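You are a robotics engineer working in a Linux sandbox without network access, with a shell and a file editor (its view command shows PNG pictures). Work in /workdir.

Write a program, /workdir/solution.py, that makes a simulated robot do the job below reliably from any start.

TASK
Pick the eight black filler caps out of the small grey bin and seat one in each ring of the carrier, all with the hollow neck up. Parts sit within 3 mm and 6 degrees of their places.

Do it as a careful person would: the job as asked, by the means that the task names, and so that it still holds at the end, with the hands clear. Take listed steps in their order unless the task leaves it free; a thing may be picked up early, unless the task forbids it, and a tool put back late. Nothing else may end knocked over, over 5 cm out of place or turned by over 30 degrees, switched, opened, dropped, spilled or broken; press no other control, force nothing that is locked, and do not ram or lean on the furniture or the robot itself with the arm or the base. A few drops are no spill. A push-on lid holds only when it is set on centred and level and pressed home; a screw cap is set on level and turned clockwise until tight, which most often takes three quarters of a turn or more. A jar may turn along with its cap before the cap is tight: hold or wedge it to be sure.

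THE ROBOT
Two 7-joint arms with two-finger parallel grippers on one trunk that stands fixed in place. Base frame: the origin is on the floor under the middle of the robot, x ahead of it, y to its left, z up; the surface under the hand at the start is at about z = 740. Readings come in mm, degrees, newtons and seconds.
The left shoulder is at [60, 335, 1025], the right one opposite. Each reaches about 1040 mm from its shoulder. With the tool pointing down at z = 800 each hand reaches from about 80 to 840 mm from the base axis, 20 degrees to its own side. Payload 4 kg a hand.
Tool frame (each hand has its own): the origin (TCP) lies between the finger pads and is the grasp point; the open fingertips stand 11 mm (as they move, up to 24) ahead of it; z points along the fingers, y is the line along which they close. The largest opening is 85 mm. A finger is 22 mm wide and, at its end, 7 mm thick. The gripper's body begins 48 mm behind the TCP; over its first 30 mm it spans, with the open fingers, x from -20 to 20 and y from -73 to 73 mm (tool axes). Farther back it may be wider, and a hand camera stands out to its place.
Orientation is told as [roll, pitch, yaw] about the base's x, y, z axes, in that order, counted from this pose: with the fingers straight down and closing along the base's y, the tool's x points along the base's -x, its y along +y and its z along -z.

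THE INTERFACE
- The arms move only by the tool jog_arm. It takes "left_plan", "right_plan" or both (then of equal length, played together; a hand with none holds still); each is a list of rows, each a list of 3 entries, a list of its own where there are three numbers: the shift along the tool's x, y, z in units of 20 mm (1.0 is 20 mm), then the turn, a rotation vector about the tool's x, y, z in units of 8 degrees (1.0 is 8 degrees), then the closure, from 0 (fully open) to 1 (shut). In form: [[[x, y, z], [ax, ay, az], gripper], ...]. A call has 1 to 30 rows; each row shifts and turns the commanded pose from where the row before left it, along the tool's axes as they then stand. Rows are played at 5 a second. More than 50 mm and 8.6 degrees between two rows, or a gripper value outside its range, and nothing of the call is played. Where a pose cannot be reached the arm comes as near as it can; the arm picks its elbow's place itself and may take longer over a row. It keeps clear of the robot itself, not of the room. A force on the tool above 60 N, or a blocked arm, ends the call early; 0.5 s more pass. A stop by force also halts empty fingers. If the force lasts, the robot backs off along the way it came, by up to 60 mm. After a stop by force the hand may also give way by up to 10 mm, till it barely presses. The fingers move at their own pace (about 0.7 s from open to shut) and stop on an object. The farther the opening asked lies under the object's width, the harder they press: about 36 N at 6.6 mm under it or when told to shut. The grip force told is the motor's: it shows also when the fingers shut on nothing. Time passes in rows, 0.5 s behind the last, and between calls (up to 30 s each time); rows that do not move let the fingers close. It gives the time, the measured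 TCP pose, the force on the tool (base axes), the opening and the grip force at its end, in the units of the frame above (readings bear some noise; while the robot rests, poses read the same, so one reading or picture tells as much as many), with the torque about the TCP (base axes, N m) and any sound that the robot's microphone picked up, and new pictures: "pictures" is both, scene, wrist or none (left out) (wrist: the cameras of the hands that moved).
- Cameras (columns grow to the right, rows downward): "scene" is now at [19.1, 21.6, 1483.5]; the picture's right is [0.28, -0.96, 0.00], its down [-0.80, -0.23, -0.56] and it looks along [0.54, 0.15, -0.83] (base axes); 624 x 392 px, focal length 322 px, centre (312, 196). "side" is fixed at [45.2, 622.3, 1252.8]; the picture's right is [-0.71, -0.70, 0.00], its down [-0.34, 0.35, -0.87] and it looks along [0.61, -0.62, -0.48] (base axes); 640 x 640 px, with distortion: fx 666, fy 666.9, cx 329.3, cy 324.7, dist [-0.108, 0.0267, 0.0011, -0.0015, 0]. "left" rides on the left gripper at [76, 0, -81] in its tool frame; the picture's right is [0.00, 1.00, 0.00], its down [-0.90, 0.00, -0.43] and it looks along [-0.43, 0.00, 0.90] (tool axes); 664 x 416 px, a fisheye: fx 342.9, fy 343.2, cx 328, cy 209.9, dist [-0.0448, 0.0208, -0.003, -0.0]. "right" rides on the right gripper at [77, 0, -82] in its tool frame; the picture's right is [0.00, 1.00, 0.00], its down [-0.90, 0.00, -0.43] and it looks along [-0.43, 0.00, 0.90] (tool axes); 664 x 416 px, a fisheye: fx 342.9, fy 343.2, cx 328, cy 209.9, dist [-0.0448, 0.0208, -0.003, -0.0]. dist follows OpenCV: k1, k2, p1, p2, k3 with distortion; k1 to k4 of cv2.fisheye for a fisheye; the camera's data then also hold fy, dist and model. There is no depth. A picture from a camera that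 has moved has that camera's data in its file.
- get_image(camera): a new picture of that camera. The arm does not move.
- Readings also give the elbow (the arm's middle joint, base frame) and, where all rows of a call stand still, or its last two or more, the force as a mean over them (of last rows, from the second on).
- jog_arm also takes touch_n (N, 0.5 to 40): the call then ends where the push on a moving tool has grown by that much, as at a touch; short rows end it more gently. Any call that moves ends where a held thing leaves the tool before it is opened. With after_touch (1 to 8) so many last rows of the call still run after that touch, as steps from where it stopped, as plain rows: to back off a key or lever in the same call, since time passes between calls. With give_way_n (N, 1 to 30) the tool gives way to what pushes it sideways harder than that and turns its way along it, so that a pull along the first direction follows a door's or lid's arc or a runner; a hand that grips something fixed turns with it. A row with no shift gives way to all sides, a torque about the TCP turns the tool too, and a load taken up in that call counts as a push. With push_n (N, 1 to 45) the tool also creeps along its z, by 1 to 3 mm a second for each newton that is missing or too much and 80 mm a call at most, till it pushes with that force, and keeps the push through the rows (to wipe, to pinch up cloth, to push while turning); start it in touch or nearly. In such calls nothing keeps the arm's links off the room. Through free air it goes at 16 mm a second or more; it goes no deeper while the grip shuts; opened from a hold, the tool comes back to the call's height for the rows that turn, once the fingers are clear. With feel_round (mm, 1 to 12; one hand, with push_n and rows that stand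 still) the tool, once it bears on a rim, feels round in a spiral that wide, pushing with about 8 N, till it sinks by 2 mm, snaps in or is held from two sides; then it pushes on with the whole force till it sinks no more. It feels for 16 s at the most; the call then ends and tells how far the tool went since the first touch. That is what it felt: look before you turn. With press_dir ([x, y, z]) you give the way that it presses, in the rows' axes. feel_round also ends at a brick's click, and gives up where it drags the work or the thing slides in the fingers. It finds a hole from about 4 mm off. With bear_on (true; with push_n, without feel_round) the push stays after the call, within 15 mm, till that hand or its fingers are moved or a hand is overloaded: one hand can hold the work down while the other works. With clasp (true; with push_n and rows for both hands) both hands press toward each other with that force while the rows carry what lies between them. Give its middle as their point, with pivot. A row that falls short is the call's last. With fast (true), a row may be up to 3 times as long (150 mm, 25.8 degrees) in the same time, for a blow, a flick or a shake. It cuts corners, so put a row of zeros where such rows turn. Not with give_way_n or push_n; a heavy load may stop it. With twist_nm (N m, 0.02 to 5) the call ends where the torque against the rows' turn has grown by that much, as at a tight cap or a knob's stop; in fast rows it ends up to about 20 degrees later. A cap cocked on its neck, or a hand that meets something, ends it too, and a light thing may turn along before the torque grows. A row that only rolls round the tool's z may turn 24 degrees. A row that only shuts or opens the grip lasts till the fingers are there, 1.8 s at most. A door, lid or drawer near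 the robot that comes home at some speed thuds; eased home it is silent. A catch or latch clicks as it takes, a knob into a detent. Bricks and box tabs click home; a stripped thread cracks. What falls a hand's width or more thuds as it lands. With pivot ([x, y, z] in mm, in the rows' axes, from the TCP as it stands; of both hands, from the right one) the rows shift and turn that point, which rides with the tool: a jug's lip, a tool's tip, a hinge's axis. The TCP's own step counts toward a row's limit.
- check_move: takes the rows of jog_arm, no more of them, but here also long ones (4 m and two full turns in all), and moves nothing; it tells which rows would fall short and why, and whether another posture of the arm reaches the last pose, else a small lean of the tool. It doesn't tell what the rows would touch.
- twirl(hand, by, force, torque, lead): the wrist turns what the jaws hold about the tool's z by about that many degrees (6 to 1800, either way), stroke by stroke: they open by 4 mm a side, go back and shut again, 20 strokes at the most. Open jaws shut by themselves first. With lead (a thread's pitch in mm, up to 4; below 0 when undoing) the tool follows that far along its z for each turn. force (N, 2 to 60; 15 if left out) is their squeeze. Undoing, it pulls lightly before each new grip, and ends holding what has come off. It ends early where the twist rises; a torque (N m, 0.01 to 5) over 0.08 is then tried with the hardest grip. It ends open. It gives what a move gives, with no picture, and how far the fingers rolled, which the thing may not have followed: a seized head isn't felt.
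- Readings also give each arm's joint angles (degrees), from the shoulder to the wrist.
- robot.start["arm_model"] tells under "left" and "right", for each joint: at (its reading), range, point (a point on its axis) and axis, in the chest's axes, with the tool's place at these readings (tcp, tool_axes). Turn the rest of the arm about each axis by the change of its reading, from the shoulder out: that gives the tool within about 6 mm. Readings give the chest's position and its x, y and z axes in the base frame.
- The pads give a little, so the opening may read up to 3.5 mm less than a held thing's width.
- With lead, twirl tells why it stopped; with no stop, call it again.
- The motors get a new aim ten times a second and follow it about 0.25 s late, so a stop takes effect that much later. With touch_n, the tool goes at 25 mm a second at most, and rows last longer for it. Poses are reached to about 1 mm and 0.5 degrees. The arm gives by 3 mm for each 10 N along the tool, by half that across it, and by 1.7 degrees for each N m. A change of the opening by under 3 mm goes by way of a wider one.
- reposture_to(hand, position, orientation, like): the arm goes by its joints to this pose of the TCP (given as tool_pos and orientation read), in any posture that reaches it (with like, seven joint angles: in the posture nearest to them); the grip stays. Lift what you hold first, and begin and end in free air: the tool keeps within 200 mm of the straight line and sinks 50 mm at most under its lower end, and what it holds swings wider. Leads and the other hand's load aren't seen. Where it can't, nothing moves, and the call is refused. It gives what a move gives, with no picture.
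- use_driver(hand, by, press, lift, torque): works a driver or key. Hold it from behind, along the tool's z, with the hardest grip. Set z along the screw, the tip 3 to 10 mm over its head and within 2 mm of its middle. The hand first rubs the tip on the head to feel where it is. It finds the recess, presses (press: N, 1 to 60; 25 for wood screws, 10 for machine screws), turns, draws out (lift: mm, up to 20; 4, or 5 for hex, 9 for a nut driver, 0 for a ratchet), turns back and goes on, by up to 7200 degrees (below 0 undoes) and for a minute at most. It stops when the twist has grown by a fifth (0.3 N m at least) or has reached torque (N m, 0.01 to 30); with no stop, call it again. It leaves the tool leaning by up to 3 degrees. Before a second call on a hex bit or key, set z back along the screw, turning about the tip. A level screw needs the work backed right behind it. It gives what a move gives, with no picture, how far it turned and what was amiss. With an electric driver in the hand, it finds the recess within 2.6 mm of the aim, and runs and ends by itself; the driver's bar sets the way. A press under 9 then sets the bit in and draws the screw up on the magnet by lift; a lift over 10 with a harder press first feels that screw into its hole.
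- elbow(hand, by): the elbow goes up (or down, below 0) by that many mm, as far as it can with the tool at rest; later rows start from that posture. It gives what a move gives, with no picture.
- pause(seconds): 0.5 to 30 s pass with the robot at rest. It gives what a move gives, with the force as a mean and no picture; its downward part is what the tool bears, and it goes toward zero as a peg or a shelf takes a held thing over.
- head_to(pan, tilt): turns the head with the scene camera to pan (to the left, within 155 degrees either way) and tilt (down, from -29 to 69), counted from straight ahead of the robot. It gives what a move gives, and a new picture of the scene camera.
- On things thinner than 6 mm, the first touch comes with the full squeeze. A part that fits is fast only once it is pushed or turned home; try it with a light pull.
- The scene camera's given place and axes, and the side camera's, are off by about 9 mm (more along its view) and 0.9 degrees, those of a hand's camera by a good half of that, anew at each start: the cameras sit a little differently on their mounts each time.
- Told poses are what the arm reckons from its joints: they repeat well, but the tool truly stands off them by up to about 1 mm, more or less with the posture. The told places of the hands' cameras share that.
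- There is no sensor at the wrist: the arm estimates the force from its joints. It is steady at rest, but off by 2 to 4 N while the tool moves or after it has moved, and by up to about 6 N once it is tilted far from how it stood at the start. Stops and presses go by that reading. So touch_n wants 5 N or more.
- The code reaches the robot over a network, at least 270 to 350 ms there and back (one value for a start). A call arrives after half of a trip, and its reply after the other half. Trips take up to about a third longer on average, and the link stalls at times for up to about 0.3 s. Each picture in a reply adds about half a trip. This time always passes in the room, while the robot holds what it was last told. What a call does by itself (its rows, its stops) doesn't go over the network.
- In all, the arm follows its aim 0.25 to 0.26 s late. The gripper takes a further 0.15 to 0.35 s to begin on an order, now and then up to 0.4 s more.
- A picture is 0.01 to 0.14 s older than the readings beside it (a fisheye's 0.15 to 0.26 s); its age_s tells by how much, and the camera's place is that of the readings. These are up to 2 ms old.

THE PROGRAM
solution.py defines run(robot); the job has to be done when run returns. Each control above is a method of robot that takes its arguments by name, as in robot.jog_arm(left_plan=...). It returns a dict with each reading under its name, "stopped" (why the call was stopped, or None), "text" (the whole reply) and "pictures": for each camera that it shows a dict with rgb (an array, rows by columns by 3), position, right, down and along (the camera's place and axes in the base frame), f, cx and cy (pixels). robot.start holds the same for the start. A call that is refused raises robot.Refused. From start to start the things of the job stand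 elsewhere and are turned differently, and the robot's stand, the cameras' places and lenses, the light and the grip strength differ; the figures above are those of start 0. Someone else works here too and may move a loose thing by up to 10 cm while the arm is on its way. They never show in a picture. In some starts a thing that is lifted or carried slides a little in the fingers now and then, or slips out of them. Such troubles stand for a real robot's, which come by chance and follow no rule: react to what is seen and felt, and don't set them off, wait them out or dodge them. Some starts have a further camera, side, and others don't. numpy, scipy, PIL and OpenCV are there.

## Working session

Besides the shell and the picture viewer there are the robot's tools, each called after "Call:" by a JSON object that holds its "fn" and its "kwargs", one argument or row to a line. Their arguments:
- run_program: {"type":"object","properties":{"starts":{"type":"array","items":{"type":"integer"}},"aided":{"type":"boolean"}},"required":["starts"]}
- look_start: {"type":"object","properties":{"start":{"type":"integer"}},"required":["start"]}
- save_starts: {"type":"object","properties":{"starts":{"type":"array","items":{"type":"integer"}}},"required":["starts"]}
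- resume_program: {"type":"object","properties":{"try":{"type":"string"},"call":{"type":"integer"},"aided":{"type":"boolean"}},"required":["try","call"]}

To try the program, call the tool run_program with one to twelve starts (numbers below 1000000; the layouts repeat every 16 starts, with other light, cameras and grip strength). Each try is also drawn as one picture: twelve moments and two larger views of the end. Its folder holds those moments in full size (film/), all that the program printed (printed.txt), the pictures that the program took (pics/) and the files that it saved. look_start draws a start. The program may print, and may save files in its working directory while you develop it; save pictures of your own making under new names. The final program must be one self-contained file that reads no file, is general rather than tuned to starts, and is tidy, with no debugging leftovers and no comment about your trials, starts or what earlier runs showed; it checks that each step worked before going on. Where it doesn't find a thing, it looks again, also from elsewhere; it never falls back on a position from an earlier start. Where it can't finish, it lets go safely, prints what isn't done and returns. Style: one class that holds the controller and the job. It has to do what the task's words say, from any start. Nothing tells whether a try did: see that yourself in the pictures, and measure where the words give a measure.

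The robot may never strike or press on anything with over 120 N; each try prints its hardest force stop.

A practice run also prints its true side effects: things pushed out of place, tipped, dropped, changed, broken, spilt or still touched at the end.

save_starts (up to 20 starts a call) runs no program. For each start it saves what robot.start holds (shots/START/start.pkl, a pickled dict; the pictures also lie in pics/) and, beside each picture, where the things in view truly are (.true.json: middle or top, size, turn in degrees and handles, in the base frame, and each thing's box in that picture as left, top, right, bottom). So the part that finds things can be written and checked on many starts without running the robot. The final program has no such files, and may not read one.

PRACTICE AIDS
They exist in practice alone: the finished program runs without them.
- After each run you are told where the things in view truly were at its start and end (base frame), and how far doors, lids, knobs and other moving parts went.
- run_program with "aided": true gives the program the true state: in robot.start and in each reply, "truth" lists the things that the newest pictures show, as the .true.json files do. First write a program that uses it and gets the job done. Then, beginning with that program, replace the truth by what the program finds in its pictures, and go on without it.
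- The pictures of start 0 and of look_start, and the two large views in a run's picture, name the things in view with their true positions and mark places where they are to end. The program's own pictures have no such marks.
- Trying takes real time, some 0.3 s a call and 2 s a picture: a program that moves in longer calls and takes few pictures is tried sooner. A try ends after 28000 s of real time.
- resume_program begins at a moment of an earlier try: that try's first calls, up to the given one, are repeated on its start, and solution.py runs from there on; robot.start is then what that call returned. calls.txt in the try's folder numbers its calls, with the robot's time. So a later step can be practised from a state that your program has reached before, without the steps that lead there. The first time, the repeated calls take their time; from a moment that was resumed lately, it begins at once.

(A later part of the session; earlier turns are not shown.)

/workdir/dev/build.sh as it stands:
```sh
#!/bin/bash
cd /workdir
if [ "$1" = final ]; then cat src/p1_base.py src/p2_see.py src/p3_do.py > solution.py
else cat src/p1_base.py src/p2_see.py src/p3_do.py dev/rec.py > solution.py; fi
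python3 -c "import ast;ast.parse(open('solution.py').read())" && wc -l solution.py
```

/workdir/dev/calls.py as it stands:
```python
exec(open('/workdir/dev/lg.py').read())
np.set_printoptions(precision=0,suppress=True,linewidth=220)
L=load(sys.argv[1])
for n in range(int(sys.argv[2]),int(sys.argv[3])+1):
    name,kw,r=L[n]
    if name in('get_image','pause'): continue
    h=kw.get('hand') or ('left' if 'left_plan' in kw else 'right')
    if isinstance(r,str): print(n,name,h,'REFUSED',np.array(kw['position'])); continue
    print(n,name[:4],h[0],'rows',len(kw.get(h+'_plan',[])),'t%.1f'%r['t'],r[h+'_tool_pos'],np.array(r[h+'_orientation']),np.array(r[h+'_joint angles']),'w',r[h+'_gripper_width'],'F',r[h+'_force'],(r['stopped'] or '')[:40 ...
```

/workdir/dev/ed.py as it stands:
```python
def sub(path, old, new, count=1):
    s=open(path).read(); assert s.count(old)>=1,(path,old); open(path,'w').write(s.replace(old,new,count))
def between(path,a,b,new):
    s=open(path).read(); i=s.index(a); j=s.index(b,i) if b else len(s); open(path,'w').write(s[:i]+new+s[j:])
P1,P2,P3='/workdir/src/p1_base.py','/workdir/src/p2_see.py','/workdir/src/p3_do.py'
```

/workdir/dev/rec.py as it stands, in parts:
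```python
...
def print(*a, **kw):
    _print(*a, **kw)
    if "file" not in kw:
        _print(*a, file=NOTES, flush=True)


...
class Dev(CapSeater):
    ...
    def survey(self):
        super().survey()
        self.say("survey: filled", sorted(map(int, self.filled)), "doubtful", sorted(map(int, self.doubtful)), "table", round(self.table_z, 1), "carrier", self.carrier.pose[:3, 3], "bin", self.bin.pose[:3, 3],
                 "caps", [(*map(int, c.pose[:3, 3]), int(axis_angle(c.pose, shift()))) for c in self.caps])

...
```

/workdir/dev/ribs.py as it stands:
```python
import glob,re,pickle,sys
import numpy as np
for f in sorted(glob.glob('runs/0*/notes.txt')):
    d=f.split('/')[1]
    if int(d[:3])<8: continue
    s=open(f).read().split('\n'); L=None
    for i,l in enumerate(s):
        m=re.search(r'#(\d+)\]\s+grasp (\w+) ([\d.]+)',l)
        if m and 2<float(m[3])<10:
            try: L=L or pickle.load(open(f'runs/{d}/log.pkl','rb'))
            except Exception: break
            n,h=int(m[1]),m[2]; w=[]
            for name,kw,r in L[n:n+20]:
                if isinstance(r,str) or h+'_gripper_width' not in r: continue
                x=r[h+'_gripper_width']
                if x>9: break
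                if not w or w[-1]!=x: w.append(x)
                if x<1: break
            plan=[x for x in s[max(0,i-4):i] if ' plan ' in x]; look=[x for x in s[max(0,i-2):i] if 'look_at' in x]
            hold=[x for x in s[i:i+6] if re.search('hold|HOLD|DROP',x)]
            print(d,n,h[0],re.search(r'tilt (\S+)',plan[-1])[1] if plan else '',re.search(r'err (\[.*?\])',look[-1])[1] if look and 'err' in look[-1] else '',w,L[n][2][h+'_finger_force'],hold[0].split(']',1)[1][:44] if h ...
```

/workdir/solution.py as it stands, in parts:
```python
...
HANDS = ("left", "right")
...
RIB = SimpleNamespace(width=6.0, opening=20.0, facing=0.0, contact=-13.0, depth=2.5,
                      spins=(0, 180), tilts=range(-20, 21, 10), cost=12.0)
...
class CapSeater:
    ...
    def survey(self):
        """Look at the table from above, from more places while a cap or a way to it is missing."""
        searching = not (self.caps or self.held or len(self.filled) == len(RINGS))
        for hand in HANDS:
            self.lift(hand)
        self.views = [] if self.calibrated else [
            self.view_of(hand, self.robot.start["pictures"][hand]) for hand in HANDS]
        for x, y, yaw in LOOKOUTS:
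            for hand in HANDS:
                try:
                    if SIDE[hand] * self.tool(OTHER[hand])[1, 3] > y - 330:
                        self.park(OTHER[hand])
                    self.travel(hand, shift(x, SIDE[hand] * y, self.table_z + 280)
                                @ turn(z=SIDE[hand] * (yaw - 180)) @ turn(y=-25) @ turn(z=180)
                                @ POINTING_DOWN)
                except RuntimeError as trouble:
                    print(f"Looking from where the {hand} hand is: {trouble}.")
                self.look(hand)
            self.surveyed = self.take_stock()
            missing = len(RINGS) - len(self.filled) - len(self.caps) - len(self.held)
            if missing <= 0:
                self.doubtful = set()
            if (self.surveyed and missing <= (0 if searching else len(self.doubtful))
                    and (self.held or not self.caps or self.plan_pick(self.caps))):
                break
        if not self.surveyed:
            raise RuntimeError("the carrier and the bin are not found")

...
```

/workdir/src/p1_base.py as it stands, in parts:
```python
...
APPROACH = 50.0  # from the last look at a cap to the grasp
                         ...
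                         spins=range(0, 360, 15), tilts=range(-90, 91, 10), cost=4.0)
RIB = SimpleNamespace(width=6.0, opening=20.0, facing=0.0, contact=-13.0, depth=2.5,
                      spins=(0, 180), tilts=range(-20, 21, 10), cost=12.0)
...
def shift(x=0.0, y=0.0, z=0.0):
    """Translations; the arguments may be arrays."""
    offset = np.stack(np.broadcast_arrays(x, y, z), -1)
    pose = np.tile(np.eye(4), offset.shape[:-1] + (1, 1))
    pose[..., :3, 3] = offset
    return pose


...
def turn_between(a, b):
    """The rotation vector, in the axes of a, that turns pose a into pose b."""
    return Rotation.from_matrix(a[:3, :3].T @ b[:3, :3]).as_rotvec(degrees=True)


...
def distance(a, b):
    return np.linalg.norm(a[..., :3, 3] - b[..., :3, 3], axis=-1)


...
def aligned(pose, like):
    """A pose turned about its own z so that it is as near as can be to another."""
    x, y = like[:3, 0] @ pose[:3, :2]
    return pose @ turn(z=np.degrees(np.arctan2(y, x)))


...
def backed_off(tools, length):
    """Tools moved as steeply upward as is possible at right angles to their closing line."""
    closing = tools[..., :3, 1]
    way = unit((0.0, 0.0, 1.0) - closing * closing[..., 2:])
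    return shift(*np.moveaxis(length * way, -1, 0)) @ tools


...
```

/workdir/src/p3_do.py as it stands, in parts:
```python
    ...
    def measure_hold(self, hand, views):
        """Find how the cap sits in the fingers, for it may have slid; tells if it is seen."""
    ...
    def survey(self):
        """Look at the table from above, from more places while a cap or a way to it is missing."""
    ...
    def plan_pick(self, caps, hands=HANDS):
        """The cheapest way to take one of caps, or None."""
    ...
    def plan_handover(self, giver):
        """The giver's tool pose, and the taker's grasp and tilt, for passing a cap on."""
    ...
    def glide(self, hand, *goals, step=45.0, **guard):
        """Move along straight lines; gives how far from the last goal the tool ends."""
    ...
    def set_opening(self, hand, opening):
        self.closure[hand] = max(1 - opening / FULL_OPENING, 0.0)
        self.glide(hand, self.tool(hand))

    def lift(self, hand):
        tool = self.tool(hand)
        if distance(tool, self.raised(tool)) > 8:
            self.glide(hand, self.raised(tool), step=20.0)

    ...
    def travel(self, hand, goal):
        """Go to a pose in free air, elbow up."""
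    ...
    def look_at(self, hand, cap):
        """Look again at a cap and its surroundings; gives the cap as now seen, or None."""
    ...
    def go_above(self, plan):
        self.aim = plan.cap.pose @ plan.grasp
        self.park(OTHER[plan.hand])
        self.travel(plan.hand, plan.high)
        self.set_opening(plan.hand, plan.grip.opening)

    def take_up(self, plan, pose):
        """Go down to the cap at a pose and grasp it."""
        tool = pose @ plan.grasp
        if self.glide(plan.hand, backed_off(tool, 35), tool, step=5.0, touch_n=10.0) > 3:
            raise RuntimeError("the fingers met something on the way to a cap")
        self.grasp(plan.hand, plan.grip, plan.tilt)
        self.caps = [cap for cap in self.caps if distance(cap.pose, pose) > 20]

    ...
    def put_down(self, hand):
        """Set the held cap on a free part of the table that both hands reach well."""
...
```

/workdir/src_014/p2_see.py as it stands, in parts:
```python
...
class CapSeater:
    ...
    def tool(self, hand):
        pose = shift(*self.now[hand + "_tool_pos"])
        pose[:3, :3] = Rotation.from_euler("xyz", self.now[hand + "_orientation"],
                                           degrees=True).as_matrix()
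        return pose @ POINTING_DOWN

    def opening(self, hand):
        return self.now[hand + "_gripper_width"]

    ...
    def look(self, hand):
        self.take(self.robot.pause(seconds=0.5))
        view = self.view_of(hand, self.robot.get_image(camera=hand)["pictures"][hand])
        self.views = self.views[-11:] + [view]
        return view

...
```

View /workdir/v/a.png

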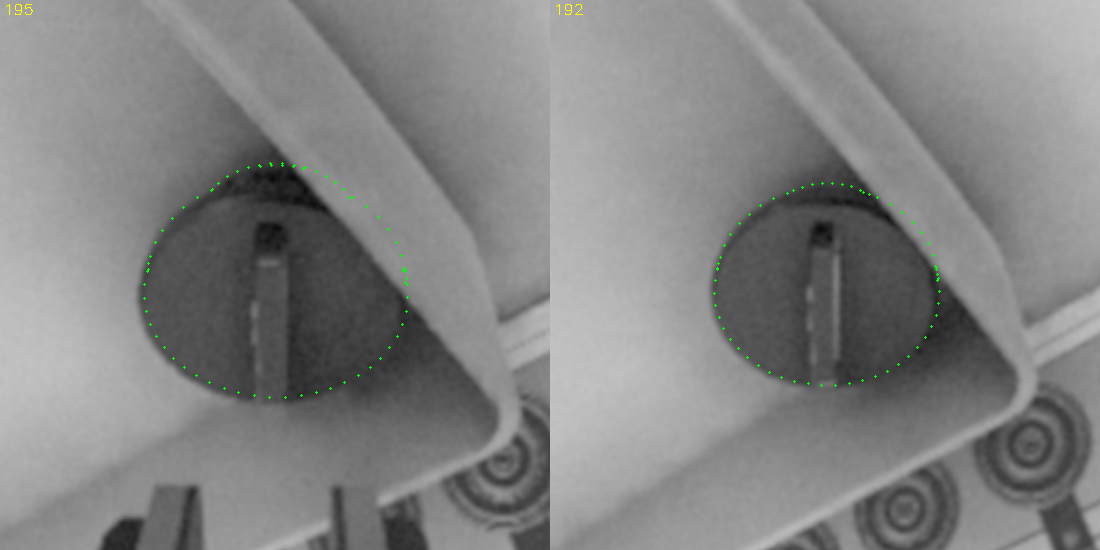

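```bash
cd /workdir && sed -i 's/contact=-13.0, depth=2.5,/contact=-13.0, depth=4.2,/' src/p1_base.py && grep -n "^RIB" src/p1_base.py && dev/build.sh
```

```text
62:RIB = SimpleNamespace(width=6.0, opening=20.0, facing=0.0, contact=-13.0, depth=4.2,
1723 solution.py
```

Call:
{"fn": "run_program", "kwargs": {
  "starts": [214,246,262,278],
  "aided": true
}}

```text
start 214: the program ran to its end; ended at 604 s after 266 calls; force stops 0; side effects: none; picture: runs/027_start214/film.png
truly, at the start (base frame, mm): ring carrier middle [593.0, 242.0, 772.0], turned 101.0 degrees; black filler cap middle [538.0, -72.0, 762.0], turned -70.0 degrees; black filler cap middle [504.0, -154.0, 762.0], turned -7.0 degrees; black filler cap middle [534.0, -250.0, 762.0], turned 160.0 degrees; black filler cap middle [621.0, -109.0, 762.0], turned 70.0 degrees; black filler cap middle [629.0, -207.0, 762.0], turned -140.0 degrees; black filler cap middle [737.0, -47.0, 762.0], turned 143.0 degrees; black filler cap middle [706.0, -158.0, 762.0], turned 115.0 degrees; black filler cap middle [708.0, -248.0, 762.0], turned 50.0 degrees; small parts bin middle [622.0, -160.0, 770.0], turned -90.0 degrees
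truly, at the end (base frame, mm): ring carrier middle [593.0, 242.0, 772.0], turned 101.0 degrees; black filler cap middle [648.0, 294.0, 803.0], turned -66.0 degrees; black filler cap middle [507.0, 346.0, 803.0], turned 175.0 degrees; black filler cap middle [679.0, 137.0, 803.0], turned -64.0 degrees; black filler cap middle [633.0, 372.0, 803.0], turned 83.0 degrees; black filler cap middle [663.0, 214.0, 803.0], turned -65.0 degrees; black filler cap middle [538.0, 190.0, 803.0], turned 155.0 degrees; black filler cap middle [553.0, 112.0, 803.0], turned 130.0 degrees; black filler cap middle [522.0, 269.0, 803.0], turned -137.0 degrees; small parts bin middle [622.0, -160.0, 770.0], turned -90.0 degrees
Done: all caps were seen to sit in their rings.
end: t 604.1 calls 266 cpu 74 filled 8

start 246: the program ran to its end; ended at 775 s after 313 calls; force stops 0; side effects: none; picture: runs/027_start246/film.png
truly, at the start (base frame, mm): ring carrier middle [593.0, 242.0, 772.0], turned 101.0 degrees; black filler cap middle [538.0, -72.0, 762.0], turned -70.0 degrees; black filler cap middle [504.0, -154.0, 762.0], turned -7.0 degrees; black filler cap middle [534.0, -250.0, 762.0], turned 160.0 degrees; black filler cap middle [621.0, -109.0, 762.0], turned 70.0 degrees; black filler cap middle [629.0, -207.0, 762.0], turned -140.0 degrees; black filler cap middle [737.0, -47.0, 762.0], turned 143.0 degrees; black filler cap middle [706.0, -158.0, 762.0], turned 115.0 degrees; black filler cap middle [708.0, -248.0, 762.0], turned 50.0 degrees; small parts bin middle [622.0, -160.0, 770.0], turned -90.0 degrees
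truly, at the end (base frame, mm): ring carrier middle [593.0, 242.0, 772.0], turned 101.0 degrees; black filler cap middle [648.0, 293.0, 803.0], turned -20.0 degrees; black filler cap middle [506.0, 348.0, 803.0], turned -139.0 degrees; black filler cap middle [678.0, 136.0, 803.0], turned -77.0 degrees; black filler cap middle [633.0, 372.0, 803.0], turned 86.0 degrees; black filler cap middle [662.0, 215.0, 803.0], turned -57.0 degrees; black filler cap middle [538.0, 191.0, 803.0], turned -162.0 degrees; black filler cap middle [554.0, 112.0, 803.0], turned 176.0 degrees; black filler cap middle [522.0, 269.0, 803.0], turned -96.0 degrees; small parts bin middle [622.0, -160.0, 770.0], turned -90.0 degrees
Looking again: a cap slipped out of the right hand.
Looking from where the left hand is: the right hand stopped on its way.
Done: all caps were seen to sit in their rings.
end: t 775.0 calls 313 cpu 137 filled 8

start 262: the program ran to its end; ended at 804 s after 317 calls; force stops 0; side effects: none; picture: runs/027_start262/film.png
truly, at the start (base frame, mm): ring carrier middle [593.0, 242.0, 772.0], turned 101.0 degrees; black filler cap middle [538.0, -72.0, 762.0], turned -70.0 degrees; black filler cap middle [504.0, -154.0, 762.0], turned -7.0 degrees; black filler cap middle [534.0, -250.0, 762.0], turned 160.0 degrees; black filler cap middle [621.0, -109.0, 762.0], turned 70.0 degrees; black filler cap middle [629.0, -207.0, 762.0], turned -140.0 degrees; black filler cap middle [737.0, -47.0, 762.0], turned 143.0 degrees; black filler cap middle [706.0, -158.0, 762.0], turned 115.0 degrees; black filler cap middle [708.0, -248.0, 762.0], turned 50.0 degrees; small parts bin middle [622.0, -160.0, 770.0], turned -90.0 degrees
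truly, at the end (base frame, mm): ring carrier middle [593.0, 242.0, 772.0], turned 101.0 degrees; black filler cap middle [648.0, 292.0, 803.0], turned -19.0 degrees; black filler cap middle [538.0, 191.0, 803.0], turned 71.0 degrees; black filler cap middle [678.0, 136.0, 803.0], turned -64.0 degrees; black filler cap middle [632.0, 372.0, 803.0], turned 93.0 degrees; black filler cap middle [662.0, 215.0, 803.0], turned -59.0 degrees; black filler cap middle [522.0, 268.0, 803.0], turned -64.0 degrees; black filler cap middle [553.0, 112.0, 803.0], turned 163.0 degrees; black filler cap middle [507.0, 348.0, 803.0], turned 26.0 degrees; small parts bin middle [622.0, -160.0, 770.0], turned -90.0 degrees
Looking again: a cap slipped out of the left hand.
Looking from where the left hand is: the left hand stopped on its way.
Looking again: no loose cap is found within reach.
Done: all caps were seen to sit in their rings.
end: t 803.6 calls 317 cpu 158 filled 8

start 278: the program ran to its end; ended at 553 s after 251 calls; force stops 0; side effects: none; picture: runs/027_start278/film.png
truly, at the start (base frame, mm): ring carrier middle [593.0, 242.0, 772.0], turned 101.0 degrees; black filler cap middle [538.0, -72.0, 762.0], turned -70.0 degrees; black filler cap middle [504.0, -154.0, 762.0], turned -7.0 degrees; black filler cap middle [534.0, -250.0, 762.0], turned 160.0 degrees; black filler cap middle [621.0, -109.0, 762.0], turned 70.0 degrees; black filler cap middle [629.0, -207.0, 762.0], turned -140.0 degrees; black filler cap middle [737.0, -47.0, 762.0], turned 143.0 degrees; black filler cap middle [706.0, -158.0, 762.0], turned 115.0 degrees; black filler cap middle [708.0, -248.0, 762.0], turned 50.0 degrees; small parts bin middle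 [622.0, -160.0, 770.0], turned -90.0 degrees
truly, at the end (base frame, mm): ring carrier middle [593.0, 242.0, 772.0], turned 101.0 degrees; black filler cap middle [648.0, 293.0, 803.0], turned -20.0 degrees; black filler cap middle [507.0, 347.0, 803.0], turned -37.0 degrees; black filler cap middle [678.0, 136.0, 803.0], turned -63.0 degrees; black filler cap middle [633.0, 372.0, 803.0], turned 82.0 degrees; black filler cap middle [663.0, 214.0, 803.0], turned -63.0 degrees; black filler cap middle [538.0, 190.0, 803.0], turned 116.0 degrees; black filler cap middle [553.0, 112.0, 803.0], turned 175.0 degrees; black filler cap middle [522.0, 269.0, 803.0], turned -141.0 degrees; small parts bin middle [622.0, -160.0, 770.0], turned -90.0 degrees
Done: all caps were seen to sit in their rings.
end: t 552.5 calls 251 cpu 62 filled 8
```

```bash
cd /workdir && python3 dev/ribs.py | grep ^027; for r in 246 262; do echo == $r; grep -B7 -A22 "slipped" runs/027_start$r/notes.txt | cut -c1-250; done
```

```text
027_start214 210 r -20 [ 0.7 -1.  -0.7] [5.5, 5.1] 25.5    hold 0.2 [0.2 0.1 0. ] 0.0 traced [0.9, 0
027_start246 200 r -20 [0.5 0.1 0.2] [5.6, 0.0] 29.2 
027_start262 199 r -20 [-0.3 -0.4  1.3] [5.6, 5.2] 28.5    HOLD 7.6 [-0.9  0.4  7.2] -1.5 traced [0.
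027_start278 201 r -20 [-0.4  2.2  1.1] [5.4] 31.3    hold 0.4 [ 0.1 -0.2  0.3] -0.0 traced [0.
== 246
[420s #190] plan right 6.0 4.2 tilt -20 cost 15.0 [737.5 -46.6 762.1]
[434s #195]   look_at err [0.5 0.4 0.1] tilt 0/0 2 views; caps 1
[434s #195] plan right 6.0 4.2 tilt -20 cost 13.9 [737.5 -46.6 762.1]
[438s #198]   look_at err [0.5 0.1 0.2] tilt 0/0 2 views; caps 1
[444s #200]   grasp right 5.6 F [1.0, 1.7, 2.8]
[446s #201] turn_over right
   #204 reposture_to heard: thud
Looking again: a cap slipped out of the right hand.
   #205 reposture_to stopped (right hand): the held thing left the tool; the commanded pose is now the measured
Looking from where the left hand is: the right hand stopped on its way.
[590s #237] survey: filled [0, 1, 4, 6] doubtful [2, 3, 7] table 739.8 carrier [593.1 241.7 739.8] bin [ 621.8 -160.   739.8] caps [(371, -82, 762, 112)]
[590s #237] INSPECT 2
[628s #242]   ring 2 seated err [ 0.4 -0.3 -0.1] tilt 180/180
[637s #246]   ring 2 seated err [-0.3 -0.1  0.1] tilt 180/180
[637s #246] INSPECT 3
[642s #250]   ring 3 seated err [-0.9 -0.6  0.1] tilt 180/180
[650s #254]   ring 3 seated err [-0.4 -0.6  0. ] tilt 180/180
[650s #254] INSPECT 7
[656s #258]   ring 7 seated err [ 0.9 -1.2  0. ] tilt 180/180
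[665s #262]   ring 7 seated err [ 0.8 -1.   0.2] tilt 180/180
[665s #262] plan right 53.8 13.0 tilt -60 cost 6.5 [371.2 -82.2 763. ]
[676s #267]   look_at err [0.9 0.1 0.1] tilt 67/67 3 views; caps 1
[676s #267] plan right 53.8 13.0 tilt -60 cost 6.0 [371.9 -81.9 763.1]
[680s #270]   look_at err [0.8 0.1 0.1] tilt 67/67 3 views; caps 1
[687s #272]   grasp right 53.6 F [1.2, -0.3, -0.3]
[689s #273] turn_over right
[701s #280]   hold 0.8 [-0.1  0.6 -0.4] 0.0 traced [0.8, 0.83] err [ 0.6  0.1 -0.1] tilt 90/89
[708s #282]   grasp left 36.0 F [0.3, -1.7, 5.0]
[708s #282]   release right F [2.2, 1.0, -0.7] cap at [420.6  60.1 900. ] carrier err [-0.3 -0.5]
[715s #285] seat left
== 262
[54s #16]   grasp left 37.7 F [2.2, 1.8, -0.3]
[56s #17] seat left
[60s #20]   hold 0.4 [-0.1 -0.1 -0.4] 0.0 traced [0.9] err [-1.7  0.4 -1.1] tilt 180/180
[65s #23]   hold 0.3 [ 0.   0.1 -0.3] -0.0 traced [0.88] err [-1.6  0.  -1.2] tilt 180/180
   #24 jog_arm stopped in row 11 (left hand): the force on the tool changed by as much as was asked; the 
[69s #24] put_down left
   #26 reposture_to heard: thud
Looking again: a cap slipped out of the left hand.
   #27 reposture_to stopped (left hand): the held thing left the tool; the commanded pose is now the measured 
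Looking from where the left hand is: the left hand stopped on its way.
[85s #33] plan left 38.2 6.5 tilt 0 cost 0.9 [458.6 107.5 758.3]
[85s #33] survey: filled [] doubtful [] table 740.9 carrier [593.  241.3 740.9] bin [ 621.5 -160.   740.9] caps [(628, -208, 761, 18), (532, -250, 761, 18), (537, -71, 761, 18), (706, -158, 761, 18), (707, -248, 761, 179), (737, -46, 761, 179), (502,
[85s #33] plan left 38.2 6.5 tilt 0 cost 0.9 [458.6 107.5 758.3]
[101s #38]   look_at err [-0.5 -0.4  1.3] tilt 180/180 2 views; caps 8
[101s #38] plan left 38.2 6.5 tilt 0 cost 0.1 [458.5 107.6 758.3]
[106s #41]   look_at err [-0.5 -0.3  1.2] tilt 180/180 3 views; caps 8
[114s #43]   grasp left 36.0 F [1.8, 1.8, -0.3]
[116s #44] seat left
[120s #47]   hold 0.4 [-0.4  0.1  0. ] 0.0 traced [0.92] err [ 0.4 -0.1  0.8] tilt 180/180
[124s #50]   hold 0.2 [-0.2  0.   0.1] 0.0 traced [0.92] err [-0.1 -0.3  0.6] tilt 180/179
[128s #51]   release left F [1.7, 1.0, 0.9] cap at [632.3 371.8 804.5] carrier err [-1.1 -0.4]
[132s #55]   ring 3 seated err [-0.2 -0.3  0.7] tilt 180/180
[132s #55] plan right 38.2 6.5 tilt -20 cost 0.9 [ 532.9 -250.   761.7]
[142s #60]   look_at err [-0.7  0.2  1.2] tilt 162/162 2 views; caps 7
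[142s #60] plan right 38.2 6.5 tilt -20 cost 0.6 [ 533.3 -249.8  763.2]
[149s #63]   look_at err [-0.7  0.1  1.3] tilt 162/162 3 views; caps 7
[157s #65]   grasp right 37.7 F [-0.5, 1.0, 0.7]
[159s #66] seat right
[166s #69]   hold 0.3 [ 0.2  0.1 -0.1] 0.0 traced [0.8] err [ 1.1 -0.6  1.1] tilt 180/180
[171s #72]   hold 0.1 [-0.1  0.  -0. ] 0.0 traced [0.83] err [ 0.4 -0.3  1.4] tilt 180/180
```

```bash
cd /workdir && grep -A8 "grasp right 5" runs/027_start262/notes.txt | cut -c1-200; head -8 runs/027_start262/notes.txt | cut -c1-200; python3 dev/calls.py 027_start262 15 28; python3 dev/calls.py 027_start262 198 206;  python3 dev/calls.py 027_start246 199 206; python3 dev/calls.py 027_start278 200 206
```

```text
[356s #163]   grasp right 53.6 F [0.6, 0.1, 1.8]
[358s #164] turn_over right
[375s #172]   hold 0.4 [0.2 0.1 0.4] 0.0 traced [0.9, 0.9] err [ 1.6 -0.4  1.9] tilt 90/90
[382s #174]   grasp left 38.8 F [1.0, 3.7, -1.9]
[382s #174]   release right F [2.7, -1.7, -1.8] cap at [421.1  59.5 900.5] carrier err [ 0.5 -1. ]
[392s #177] seat left
[399s #181]   hold 0.9 [0.7 0.1 0.5] -0.0 traced [0.89] err [-0.6 -0.1  0. ] tilt 180/180
[404s #184]   hold 0.1 [ 0.1 -0.   0. ] -0.0 traced [0.9] err [-0.8  0.3  0.8] tilt 180/180
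[408s #185]   release left F [0.9, 0.9, 0.8] cap at [506.4 347.2 803.7] carrier err [-0.5 -0.6]
--
[437s #199]   grasp right 5.6 F [1.7, 0.3, 4.6]
[439s #200] turn_over right
[456s #208]   HOLD 7.6 [-0.9  0.4  7.2] -1.5 traced [0.94, 0.84] err [-0.3  1.4  0.2] tilt 89/89
[463s #210]   grasp left 38.8 F [1.7, 1.9, -2.0]
[463s #210]   release right F [2.5, 1.0, -2.9] cap at [417.9 -53.7 898.2] carrier err [-0.5 -0.6]
[472s #213] seat left
[481s #217]   hold 0.3 [0.  0.  0.3] -0.0 traced [0.9] err [0.  0.1 1.5] tilt 180/180
[485s #220]   hold 0.2 [-0.1  0.   0.2] 0.0 traced [0.9] err [-0.3  0.2  1.2] tilt 180/180
[489s #221]   release left F [0.6, 2.1, 2.6] cap at [522.2 268.1 804.4] carrier err [-0.4 -0.6]
--
[701s #276]   grasp right 53.2 F [-1.4, 1.2, -1.1]
[703s #277] turn_over right
[723s #284]   HOLD 4.2 [0.5 0.  3.5] -2.3 traced [0.89, 0.71] err [ 0.4  0.  -0.1] tilt 88/89
[729s #286]   grasp left 39.2 F [3.3, 1.9, -2.7]
[729s #286]   release right F [1.4, 1.6, -0.8] cap at [419.4 -57.  898.8] carrier err [-0.6 -1.2]
[738s #289] seat left
[748s #293]   hold 0.6 [-0.5  0.1 -0.2] 0.0 traced [0.91] err [-0.8  0.1  0.3] tilt 180/179
[752s #296]   hold 0.2 [-0.2 -0.1  0.1] 0.0 traced [0.9] err [0.1 0.6 0.5] tilt 180/178
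[756s #297]   release left F [0.8, 1.5, 3.3] cap at [537.9 190.9 805. ] carrier err [ 0.1 -0.2]
[23s #6] plan left 38.2 6.5 tilt 0 cost 0.7 [ 621.  -109.7  761.5]
[23s #6] survey: filled [] doubtful [] table 739.6 carrier [592.9 242.1 739.7] bin [ 621.2 -160.   739.3] caps [(621, -109, 761, 17), (628, -208, 761, 18), (532, -250, 761, 18), (537, -71, 761, 18), (
[23s #6] plan left 38.2 6.5 tilt 0 cost 0.7 [ 621.  -109.7  761.5]
[43s #11]   look_at err [-0.  -0.4 -0.1] tilt 162/162 3 views; caps 8
[43s #11] plan left 38.2 6.5 tilt 0 cost 0.4 [ 621.  -109.4  761.9]
[47s #14]   look_at err [ 0.1 -0.4 -0.1] tilt 162/162 3 views; caps 8
[54s #16]   grasp left 37.7 F [2.2, 1.8, -0.3]
[56s #17] seat left
15 jog_ l rows 11 t52.0 [614.2, -106.3, 785.5] [  5.  17. 175.] [ 41.  57.   0.  67.   9.  40. -41.] w 51.2 F [2.1, 2.0, -1.3] 
16 jog_ l rows 1 t54.0 [613.8, -106.7, 785.0] [  4.  17. 175.] [ 41.  57.   0.  66.   9.  40. -41.] w 37.7 F [2.2, 1.8, -0.3] 
17 jog_ l rows 5 t55.9 [614.1, -106.3, 885.4] [  4.  17. 175.] [ 41.  50.  -1.  61.   8.  52. -39.] w 37.7 F [2.6, 1.6, -1.4] 
18 repo l rows 0 t59.0 [632.2, 372.1, 884.5] [  -0.   -0. -169.] [-4. 44.  0. 72. -0. 65. -6.] w 37.7 F [1.9, 1.0, -0.8] 
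21 jog_ l rows 8 t63.5 [632.5, 371.0, 851.9] [  -0.   -0. -169.] [-4. 46.  0. 74. -0. 60. -7.] w 37.7 F [1.8, 0.2, -0.5] 
24 jog_ l rows 11 t68.9 [632.8, 371.8, 833.0] [  -0.   -0. -169.] [-4. 47.  0. 75. -0. 58. -6.] w 37.2 F [0.3, 1.9, -0.1] stopped in row 11 (left hand): the force
25 jog_ l rows 3 t70.5 [632.9, 371.3, 885.3] [  -0.    0. -169.] [-4. 44.  0. 72. -0. 65. -6.] w 37.2 F [0.8, 0.9, -0.2] 
26 repo l rows 0 t73.2 [430.2, 89.9, 884.7] [ -0.   0. 180.] [ 33.  28.  -0. 102.   0.  50. -33.] w 0.0 F [2.0, 1.9, -0.6] 
27 repo l rows 0 t74.2 [431.2, 90.5, 884.9] [  -0.    0. -180.] [ 33.  28.  -0. 101.   0.  50. -33.] w 0.0 F [1.8, 1.6, 0.3] stopped (left hand): the held thing left
198 jog_ r rows 10 t435.0 [732.0, -43.5, 799.1] [  0. -20. -38.] [ 30.  67.  -1.  41.  21.  66. 103.] w 20.4 F [1.8, 0.7, 2.9] 
199 jog_ r rows 1 t436.8 [731.8, -43.3, 799.3] [  0. -20. -38.] [ 30.  67.  -1.  41.  21.  66. 103.] w 5.6 F [1.7, 0.3, 4.6] 
200 jog_ r rows 5 t438.7 [731.4, -44.0, 884.9] [  0. -20. -38.] [ 30.  63.  -2.  34.  21.  76. 107.] w 5.6 F [1.7, 2.1, -1.4] 
201 jog_ l rows 1 t440.4 [330.5, 530.0, 921.1] [   0.    0. -180.] [-37.  13.  -0. 117.   0.  50.  37.] w 50.8 F [1.8, 0.9, -1.0] 
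202 repo r rows 0 t443.5 [548.3, -69.1, 909.7] [-24.  28. -72.] [ 14.  60.  -3.  44. -22. 102.  98.] w 5.2 F [0.2, 0.6, -0.2] 
203 repo r rows 0 t447.4 [423.3, -94.3, 904.9] [ -71.   42. -153.] [ -9.  53.  -3. 107. -64.  82. 114.] w 5.2 F [3.4, 1.0, -4.3] 
204 repo l rows 0 t452.8 [420.1, 34.8, 901.1] [  90.  -45. -180.] [ -4.  63.  -1. 120. -87.  89.  48.] w 50.8 F [3.7, 1.0, -1.7] 
199 jog_ r rows 11 t442.5 [732.7, -43.2, 799.4] [  0. -20. -38.] [ 30.  67.  -1.  41.  21.  65. 104.] w 20.0 F [-0.3, 1.4, 2.9] 
200 jog_ r rows 1 t444.0 [733.7, -43.5, 799.7] [  0. -20. -38.] [ 30.  67.  -1.  42.  22.  65. 104.] w 5.6 F [1.0, 1.7, 2.8] 
201 jog_ r rows 5 t445.9 [733.2, -43.6, 880.2] [  0. -20. -38.] [ 30.  63.  -2.  35.  21.  75. 107.] w 5.6 F [1.3, -1.6, -2.1] 
202 jog_ l rows 1 t447.5 [330.3, 529.7, 920.2] [   0.    0. -180.] [-35.  13.   2. 117.  -1.  49.  37.] w 50.8 F [1.7, -0.9, 1.6] 
203 repo r rows 0 t450.8 [548.6, -69.7, 907.0] [-24.  28. -72.] [ 14.  60.  -3.  44. -22. 101.  98.] w 5.6 F [1.8, -0.6, -1.9] 
204 repo r rows 0 t454.6 [423.8, -93.9, 904.0] [ -71.   42. -153.] [ -9.  54.  -2. 107. -64.  82. 114.] w 0.0 F [0.3, 0.2, 0.0] 
205 repo r rows 0 t455.6 [423.8, -94.8, 903.7] [ -71.   42. -153.] [ -9.  53.  -2. 107. -64.  82. 114.] w 0.0 F [0.3, -0.9, -1.3] stopped (right hand): the held thing lef
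200 jog_ r rows 11 t441.1 [732.9, -40.8, 799.0] [ -0. -20. -38.] [ 31.  68.  -2.  40.  22.  67. 103.] w 20.4 F [-1.8, -1.8, 1.6] 
201 jog_ r rows 1 t442.7 [733.1, -41.0, 799.2] [  0. -20. -38.] [ 31.  67.  -1.  41.  22.  66. 103.] w 5.4 F [-1.6, -0.8, 1.9] 
202 jog_ r rows 5 t444.5 [732.5, -42.0, 883.3] [ -0. -20. -38.] [ 30.  63.  -2.  34.  22.  76. 107.] w 5.4 F [-0.7, 0.2, -1.9] 
203 jog_ l rows 1 t446.1 [330.2, 530.1, 920.6] [   0.    0. -180.] [-36.  13.   1. 117.  -0.  50.  37.] w 51.7 F [0.0, -1.0, 0.4] 
204 repo r rows 0 t449.3 [548.4, -68.4, 908.4] [-24.  27. -72.] [ 14.  60.  -5.  43. -20. 102.  97.] w 5.4 F [-0.5, 1.3, -1.4] 
205 repo r rows 0 t453.1 [423.6, -94.3, 904.5] [ -71.   42. -153.] [ -9.  53.  -2. 107. -64.  82. 115.] w 5.4 F [0.7, 0.7, -1.1] 
206 repo l rows 0 t458.4 [419.6, 35.0, 900.8] [ 90. -45. 180.] [ -3.  63.  -1. 120. -87.  89.  48.] w 51.7 F [-2.7, -2.1, -0.9] 
```

```bash
cd /workdir && cat > dev/exp_rib.py <<'E'

class Exp(Dev):
    def work(self):
        self.survey()
        for where, cycles in (((737, -47, 761), 6), ((708, -248, 761), 4)):
            try:
                cap = min(self.caps, key=lambda c: distance(c.pose, shift(*where)))
                plan = self.plan_pick([cap]); hand = plan.hand
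                self.go_above(plan)
                cap = self.look_at(hand, cap) or cap
                plan = self.plan_pick([cap], [hand])
                self.glide(hand, plan.high, backed_off(cap.pose @ plan.grasp, APPROACH), step=25.0)
                seen = self.look_at(hand, cap) or cap
                self.take_up(plan, aligned(seen.pose, cap.pose)); self.lift(hand)
                home, first = self.tool(hand), self.held[hand].pose
                give = self.plan_handover(hand)[0]
                out = []
                print("grip", plan.grip.width, "force", self.now[hand + "_finger_force"])
                for i in range(2 * cycles + 1):
                    if i:
                        self.travel(hand, give if i % 2 else home)
                    self.measure_hold(hand, [self.look(hand)])
                    p = self.held[hand].pose
                    out.append(f"{self.opening(hand)}:{(p - first)[0, 3]:.1f},{(p - first)[2, 3]:.1f},{turn_between(first, p)[1]:.0f}")
                self.put_down(hand)
            except RuntimeError as e:
                print(e)
                self.set_opening(hand, 50); self.lift(hand)
            print(" ".join(out))
Dev = Exp
E
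cat src/p1_base.py src/p2_see.py src/p3_do.py dev/rec.py dev/exp_rib.py > solution.py; sed -i 's/super()\./super(type(self).__mro__[-3], self)./' /dev/null; python3 -c "import ast;ast.parse(open('solution.py').read())"
```

```text
sed: couldn't edit /dev/null: not a regular file
```

Call:
{"fn": "run_program", "kwargs": {
  "starts": [230,246,278,294],
  "aided": true
}}

```text
start 230: the program ran to its end; ended at 273 s after 113 calls; force stops 0; side effects: none; picture: runs/028_start230/film.png
truly, at the start (base frame, mm): ring carrier middle [593.0, 242.0, 772.0], turned 101.0 degrees; black filler cap middle [538.0, -72.0, 762.0], turned -70.0 degrees; black filler cap middle [504.0, -154.0, 762.0], turned -7.0 degrees; black filler cap middle [534.0, -250.0, 762.0], turned 160.0 degrees; black filler cap middle [621.0, -109.0, 762.0], turned 70.0 degrees; black filler cap middle [629.0, -207.0, 762.0], turned -140.0 degrees; black filler cap middle [737.0, -47.0, 762.0], turned 143.0 degrees; black filler cap middle [706.0, -158.0, 762.0], turned 115.0 degrees; black filler cap middle [708.0, -248.0, 762.0], turned 50.0 degrees; small parts bin middle [622.0, -160.0, 770.0], turned -90.0 degrees
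truly, at the end (base frame, mm): ring carrier middle [593.0, 242.0, 772.0], turned 101.0 degrees; black filler cap middle [502.0, -86.0, 762.0], turned -77.0 degrees; black filler cap middle [504.0, -154.0, 762.0], turned -7.0 degrees; black filler cap middle [534.0, -250.0, 762.0], turned 160.0 degrees; black filler cap middle [621.0, -109.0, 762.0], turned 70.0 degrees; black filler cap middle [629.0, -207.0, 762.0], turned -140.0 degrees; black filler cap middle [540.0, -63.0, 768.0], turned 165.0 degrees; black filler cap middle [706.0, -158.0, 762.0], turned 115.0 degrees; black filler cap middle [430.0, 92.0, 757.0], turned 129.0 degrees; small parts bin middle [622.0, -160.0, 770.0], turned -90.0 degrees
grip 6.0 force 30.1
a cap slipped out of the right hand
5.6:0.1,0.1,-0 5.6:0.3,0.2,-0 5.6:0.2,0.2,-0 5.6:0.3,0.3,-0 5.6:0.2,0.3,-0 5.6:0.3,0.3,-0 5.6:0.1,0.3,-0 5.6:0.3,0.4,-0 5.6:0.1,0.4,-0
grip 53.8 force 31.4
53.6:0.1,0.1,0 53.6:0.2,0.3,0 53.3:-0.2,-0.2,0 53.3:0.9,2.7,1 53.3:1.0,2.6,1 53.3:1.0,2.7,1 53.3:1.9,6.9,-4 53.3:1.9,6.9,-4 53.3:1.9,6.9,-4
end: t 272.8 calls 113 cpu 24 filled 0

start 246: the program ran to its end; ended at 291 s after 116 calls; force stops 0; side effects: none; picture: runs/028_start246/film.png
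truly, at the start (base frame, mm): ring carrier middle [593.0, 242.0, 772.0], turned 101.0 degrees; black filler cap middle [538.0, -72.0, 762.0], turned -70.0 degrees; black filler cap middle [504.0, -154.0, 762.0], turned -7.0 degrees; black filler cap middle [534.0, -250.0, 762.0], turned 160.0 degrees; black filler cap middle [621.0, -109.0, 762.0], turned 70.0 degrees; black filler cap middle [629.0, -207.0, 762.0], turned -140.0 degrees; black filler cap middle [737.0, -47.0, 762.0], turned 143.0 degrees; black filler cap middle [706.0, -158.0, 762.0], turned 115.0 degrees; black filler cap middle [708.0, -248.0, 762.0], turned 50.0 degrees; small parts bin middle [622.0, -160.0, 770.0], turned -90.0 degrees
truly, at the end (base frame, mm): ring carrier middle [593.0, 242.0, 772.0], turned 101.0 degrees; black filler cap middle [538.0, -72.0, 762.0], turned -70.0 degrees; black filler cap middle [504.0, -154.0, 762.0], turned -7.0 degrees; black filler cap middle [534.0, -250.0, 762.0], turned 160.0 degrees; black filler cap middle [621.0, -109.0, 762.0], turned 70.0 degrees; black filler cap middle [629.0, -207.0, 762.0], turned -140.0 degrees; black filler cap middle [577.0, 37.0, 763.0], turned -23.0 degrees; black filler cap middle [706.0, -158.0, 762.0], turned 115.0 degrees; black filler cap middle [401.0, 60.0, 757.0], turned 99.0 degrees; small parts bin middle [622.0, -160.0, 770.0], turned -90.0 degrees
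grip 6.0 force 28.9
a cap slipped out of the left hand
5.6:-0.2,0.0,-0 5.6:-0.1,0.1,-0 5.6:-0.2,0.2,-0 5.6:-0.2,0.3,-0 5.6:-0.2,0.3,-0 5.6:-0.2,0.4,-0 5.2:0.3,0.7,-0 5.2:0.7,0.8,-0 5.2:0.8,0.9,-0
grip 53.8 force 30.6
53.6:0.2,-0.1,-0 53.6:0.1,-0.3,-0 53.2:0.6,-0.1,-0 53.2:0.2,-0.4,-0 53.2:0.2,-0.6,-0 53.2:1.1,3.4,-5 53.2:1.0,3.5,-5 53.2:1.3,3.6,-5 53.2:0.7,5.4,-11
end: t 290.3 calls 116 cpu 22 filled 0

start 278: the program ran to its end; ended at 336 s after 140 calls; force stops 0; side effects: none; picture: runs/028_start278/film.png
truly, at the start (base frame, mm): ring carrier middle [593.0, 242.0, 772.0], turned 101.0 degrees; black filler cap middle [538.0, -72.0, 762.0], turned -70.0 degrees; black filler cap middle [504.0, -154.0, 762.0], turned -7.0 degrees; black filler cap middle [534.0, -250.0, 762.0], turned 160.0 degrees; black filler cap middle [621.0, -109.0, 762.0], turned 70.0 degrees; black filler cap middle [629.0, -207.0, 762.0], turned -140.0 degrees; black filler cap middle [737.0, -47.0, 762.0], turned 143.0 degrees; black filler cap middle [706.0, -158.0, 762.0], turned 115.0 degrees; black filler cap middle [708.0, -248.0, 762.0], turned 50.0 degrees; small parts bin middle [622.0, -160.0, 770.0], turned -90.0 degrees
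truly, at the end (base frame, mm): ring carrier middle [593.0, 242.0, 772.0], turned 101.0 degrees; black filler cap middle [538.0, -72.0, 762.0], turned -70.0 degrees; black filler cap middle [504.0, -154.0, 762.0], turned -7.0 degrees; black filler cap middle [534.0, -250.0, 762.0], turned 160.0 degrees; black filler cap middle [621.0, -109.0, 762.0], turned 70.0 degrees; black filler cap middle [629.0, -207.0, 762.0], turned -140.0 degrees; black filler cap middle [371.0, 0.0, 757.0], turned 90.0 degrees; black filler cap middle [706.0, -158.0, 762.0], turned 115.0 degrees; black filler cap middle [430.0, 89.0, 757.0], turned 121.0 degrees; small parts bin middle [622.0, -160.0, 770.0], turned -90.0 degrees
grip 6.0 force 31.6
5.4:0.4,0.3,-0 5.4:0.6,0.4,-0 5.4:0.6,0.5,-0 5.4:0.6,0.5,-0 5.4:0.6,0.6,-0 5.4:0.6,0.7,-0 5.4:0.5,0.8,-0 5.4:0.6,0.8,-0 5.4:0.5,0.9,-0 5.4:0.6,1.0,-0 5.4:0.6,1.1,-0 5.4:0.6,1.2,-0 5.4:0.5,1.2,-0
grip 53.8 force 33.8
53.7:-0.4,-0.3,-0 53.7:-0.4,-0.5,-0 53.7:-0.3,-0.6,-0 53.7:-0.3,-0.6,-0 53.7:-0.3,-0.7,-0 53.7:-0.3,-0.7,-0 53.7:-0.2,-0.7,-0 53.7:-0.2,-0.7,-0 53.7:-0.2,-0.8,-0
end: t 335.1 calls 140 cpu 26 filled 0

start 294: the program ran to its end; ended at 252 s after 99 calls; force stops 0; side effects: none; picture: runs/028_start294/film.png
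truly, at the start (base frame, mm): ring carrier middle [593.0, 242.0, 772.0], turned 101.0 degrees; black filler cap middle [538.0, -72.0, 762.0], turned -70.0 degrees; black filler cap middle [504.0, -154.0, 762.0], turned -7.0 degrees; black filler cap middle [534.0, -250.0, 762.0], turned 160.0 degrees; black filler cap middle [621.0, -109.0, 762.0], turned 70.0 degrees; black filler cap middle [629.0, -207.0, 762.0], turned -140.0 degrees; black filler cap middle [737.0, -47.0, 762.0], turned 143.0 degrees; black filler cap middle [706.0, -158.0, 762.0], turned 115.0 degrees; black filler cap middle [708.0, -248.0, 762.0], turned 50.0 degrees; small parts bin middle [622.0, -160.0, 770.0], turned -90.0 degrees
truly, at the end (base frame, mm): ring carrier middle [593.0, 242.0, 772.0], turned 101.0 degrees; black filler cap middle [538.0, -72.0, 762.0], turned -70.0 degrees; black filler cap middle [504.0, -154.0, 762.0], turned -7.0 degrees; black filler cap middle [522.0, -268.0, 762.0], turned 147.0 degrees; black filler cap middle [621.0, -110.0, 762.0], turned 70.0 degrees; black filler cap middle [629.0, -207.0, 762.0], turned -140.0 degrees; black filler cap middle [651.0, -254.0, 762.0], turned -155.0 degrees; black filler cap middle [706.0, -158.0, 762.0], turned 115.0 degrees; black filler cap middle [429.0, 59.0, 757.0], turned 120.0 degrees; small parts bin middle [622.0, -160.0, 770.0], turned -90.0 degrees
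grip 6.0 force 34.1
a cap slipped out of the left hand
5.5:-0.1,0.0,0 5.1:0.3,0.3,-0 5.1:0.3,0.3,-0 5.1:0.5,0.4,-0 5.1:0.4,0.4,-0 5.1:0.7,0.6,-0
grip 53.8 force 35.6
53.4:0.0,0.1,-0 53.4:-0.0,0.1,0 53.4:0.0,0.2,0 53.4:-0.1,0.2,0 53.4:-0.0,0.3,0 53.4:-0.1,0.3,0 53.4:-0.1,0.4,0 53.4:-0.1,0.4,0 53.4:-0.1,0.5,0
end: t 251.7 calls 99 cpu 21 filled 0
```

```bash
cd /workdir && python3 - <<'E'
exec(open('dev/ed.py').read())
sub(P3,"""        for hand in HANDS:
            self.lift(hand)
        self.views = [] if""","""        for hand in HANDS:
            if self.closure[hand] == 1.0 and hand not in self.held:
                self.set_opening(hand, RIB.opening)
            self.lift(hand)
        self.views = [] if""")
E
dev/build.sh final; cp -r src src_015; awk 'length>100' solution.py | wc -l; grep -n -i -E "pickle|open\(|truth|debug|trial |start [0-9]" solution.py; tail -50 solution.py
```

```text
1553 solution.py
0
        self.lift(hand)
        self.views = []
        self.find_caps(self.look(hand))

    def step(self):
        """Do what is next."""
        if self.aim is not None:
            self.aim, self.misses = None, self.misses + [self.aim]
        hand = next(iter(self.held), None)
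        if not self.surveyed:
            self.survey()
        elif hand and not (self.held[hand].usable and self.open_rings()):
            self.put_down(hand)
        elif hand and self.held[hand].grip is NECK:
            self.seat(hand)
        elif hand:
            self.turn_over(hand)
        elif self.doubtful:
            self.inspect(min(self.doubtful))
        else:
            self.pick()

    def clear_away(self):
        """Put down what is still held, and move both hands out of the way."""
        for action, hands in ((self.put_down, list(self.held)), (self.park, HANDS)):
            for hand in hands:
                try:
                    action(hand)
                except (RuntimeError, self.robot.Refused) as trouble:
                    print(f"In clearing the {hand} hand away: {trouble}.")

    def work(self):
        troubles = 0
        for _ in range(MOST_STEPS):
            try:
                self.step()
            except (RuntimeError, self.robot.Refused) as trouble:
                print(f"Looking again: {trouble}.")
                self.surveyed, troubles = False, troubles + 1
            if self.surveyed and len(self.filled) == len(RINGS) or troubles > MOST_TROUBLES:
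                break
        self.clear_away()
        if len(self.filled) < len(RINGS):
            print(f"Not done: {len(RINGS) - len(self.filled)} rings are not seen to hold a cap.")
        else:
            print("Done: all caps were seen to sit in their rings.")


def run(robot):
    CapSeater(robot).work()
```

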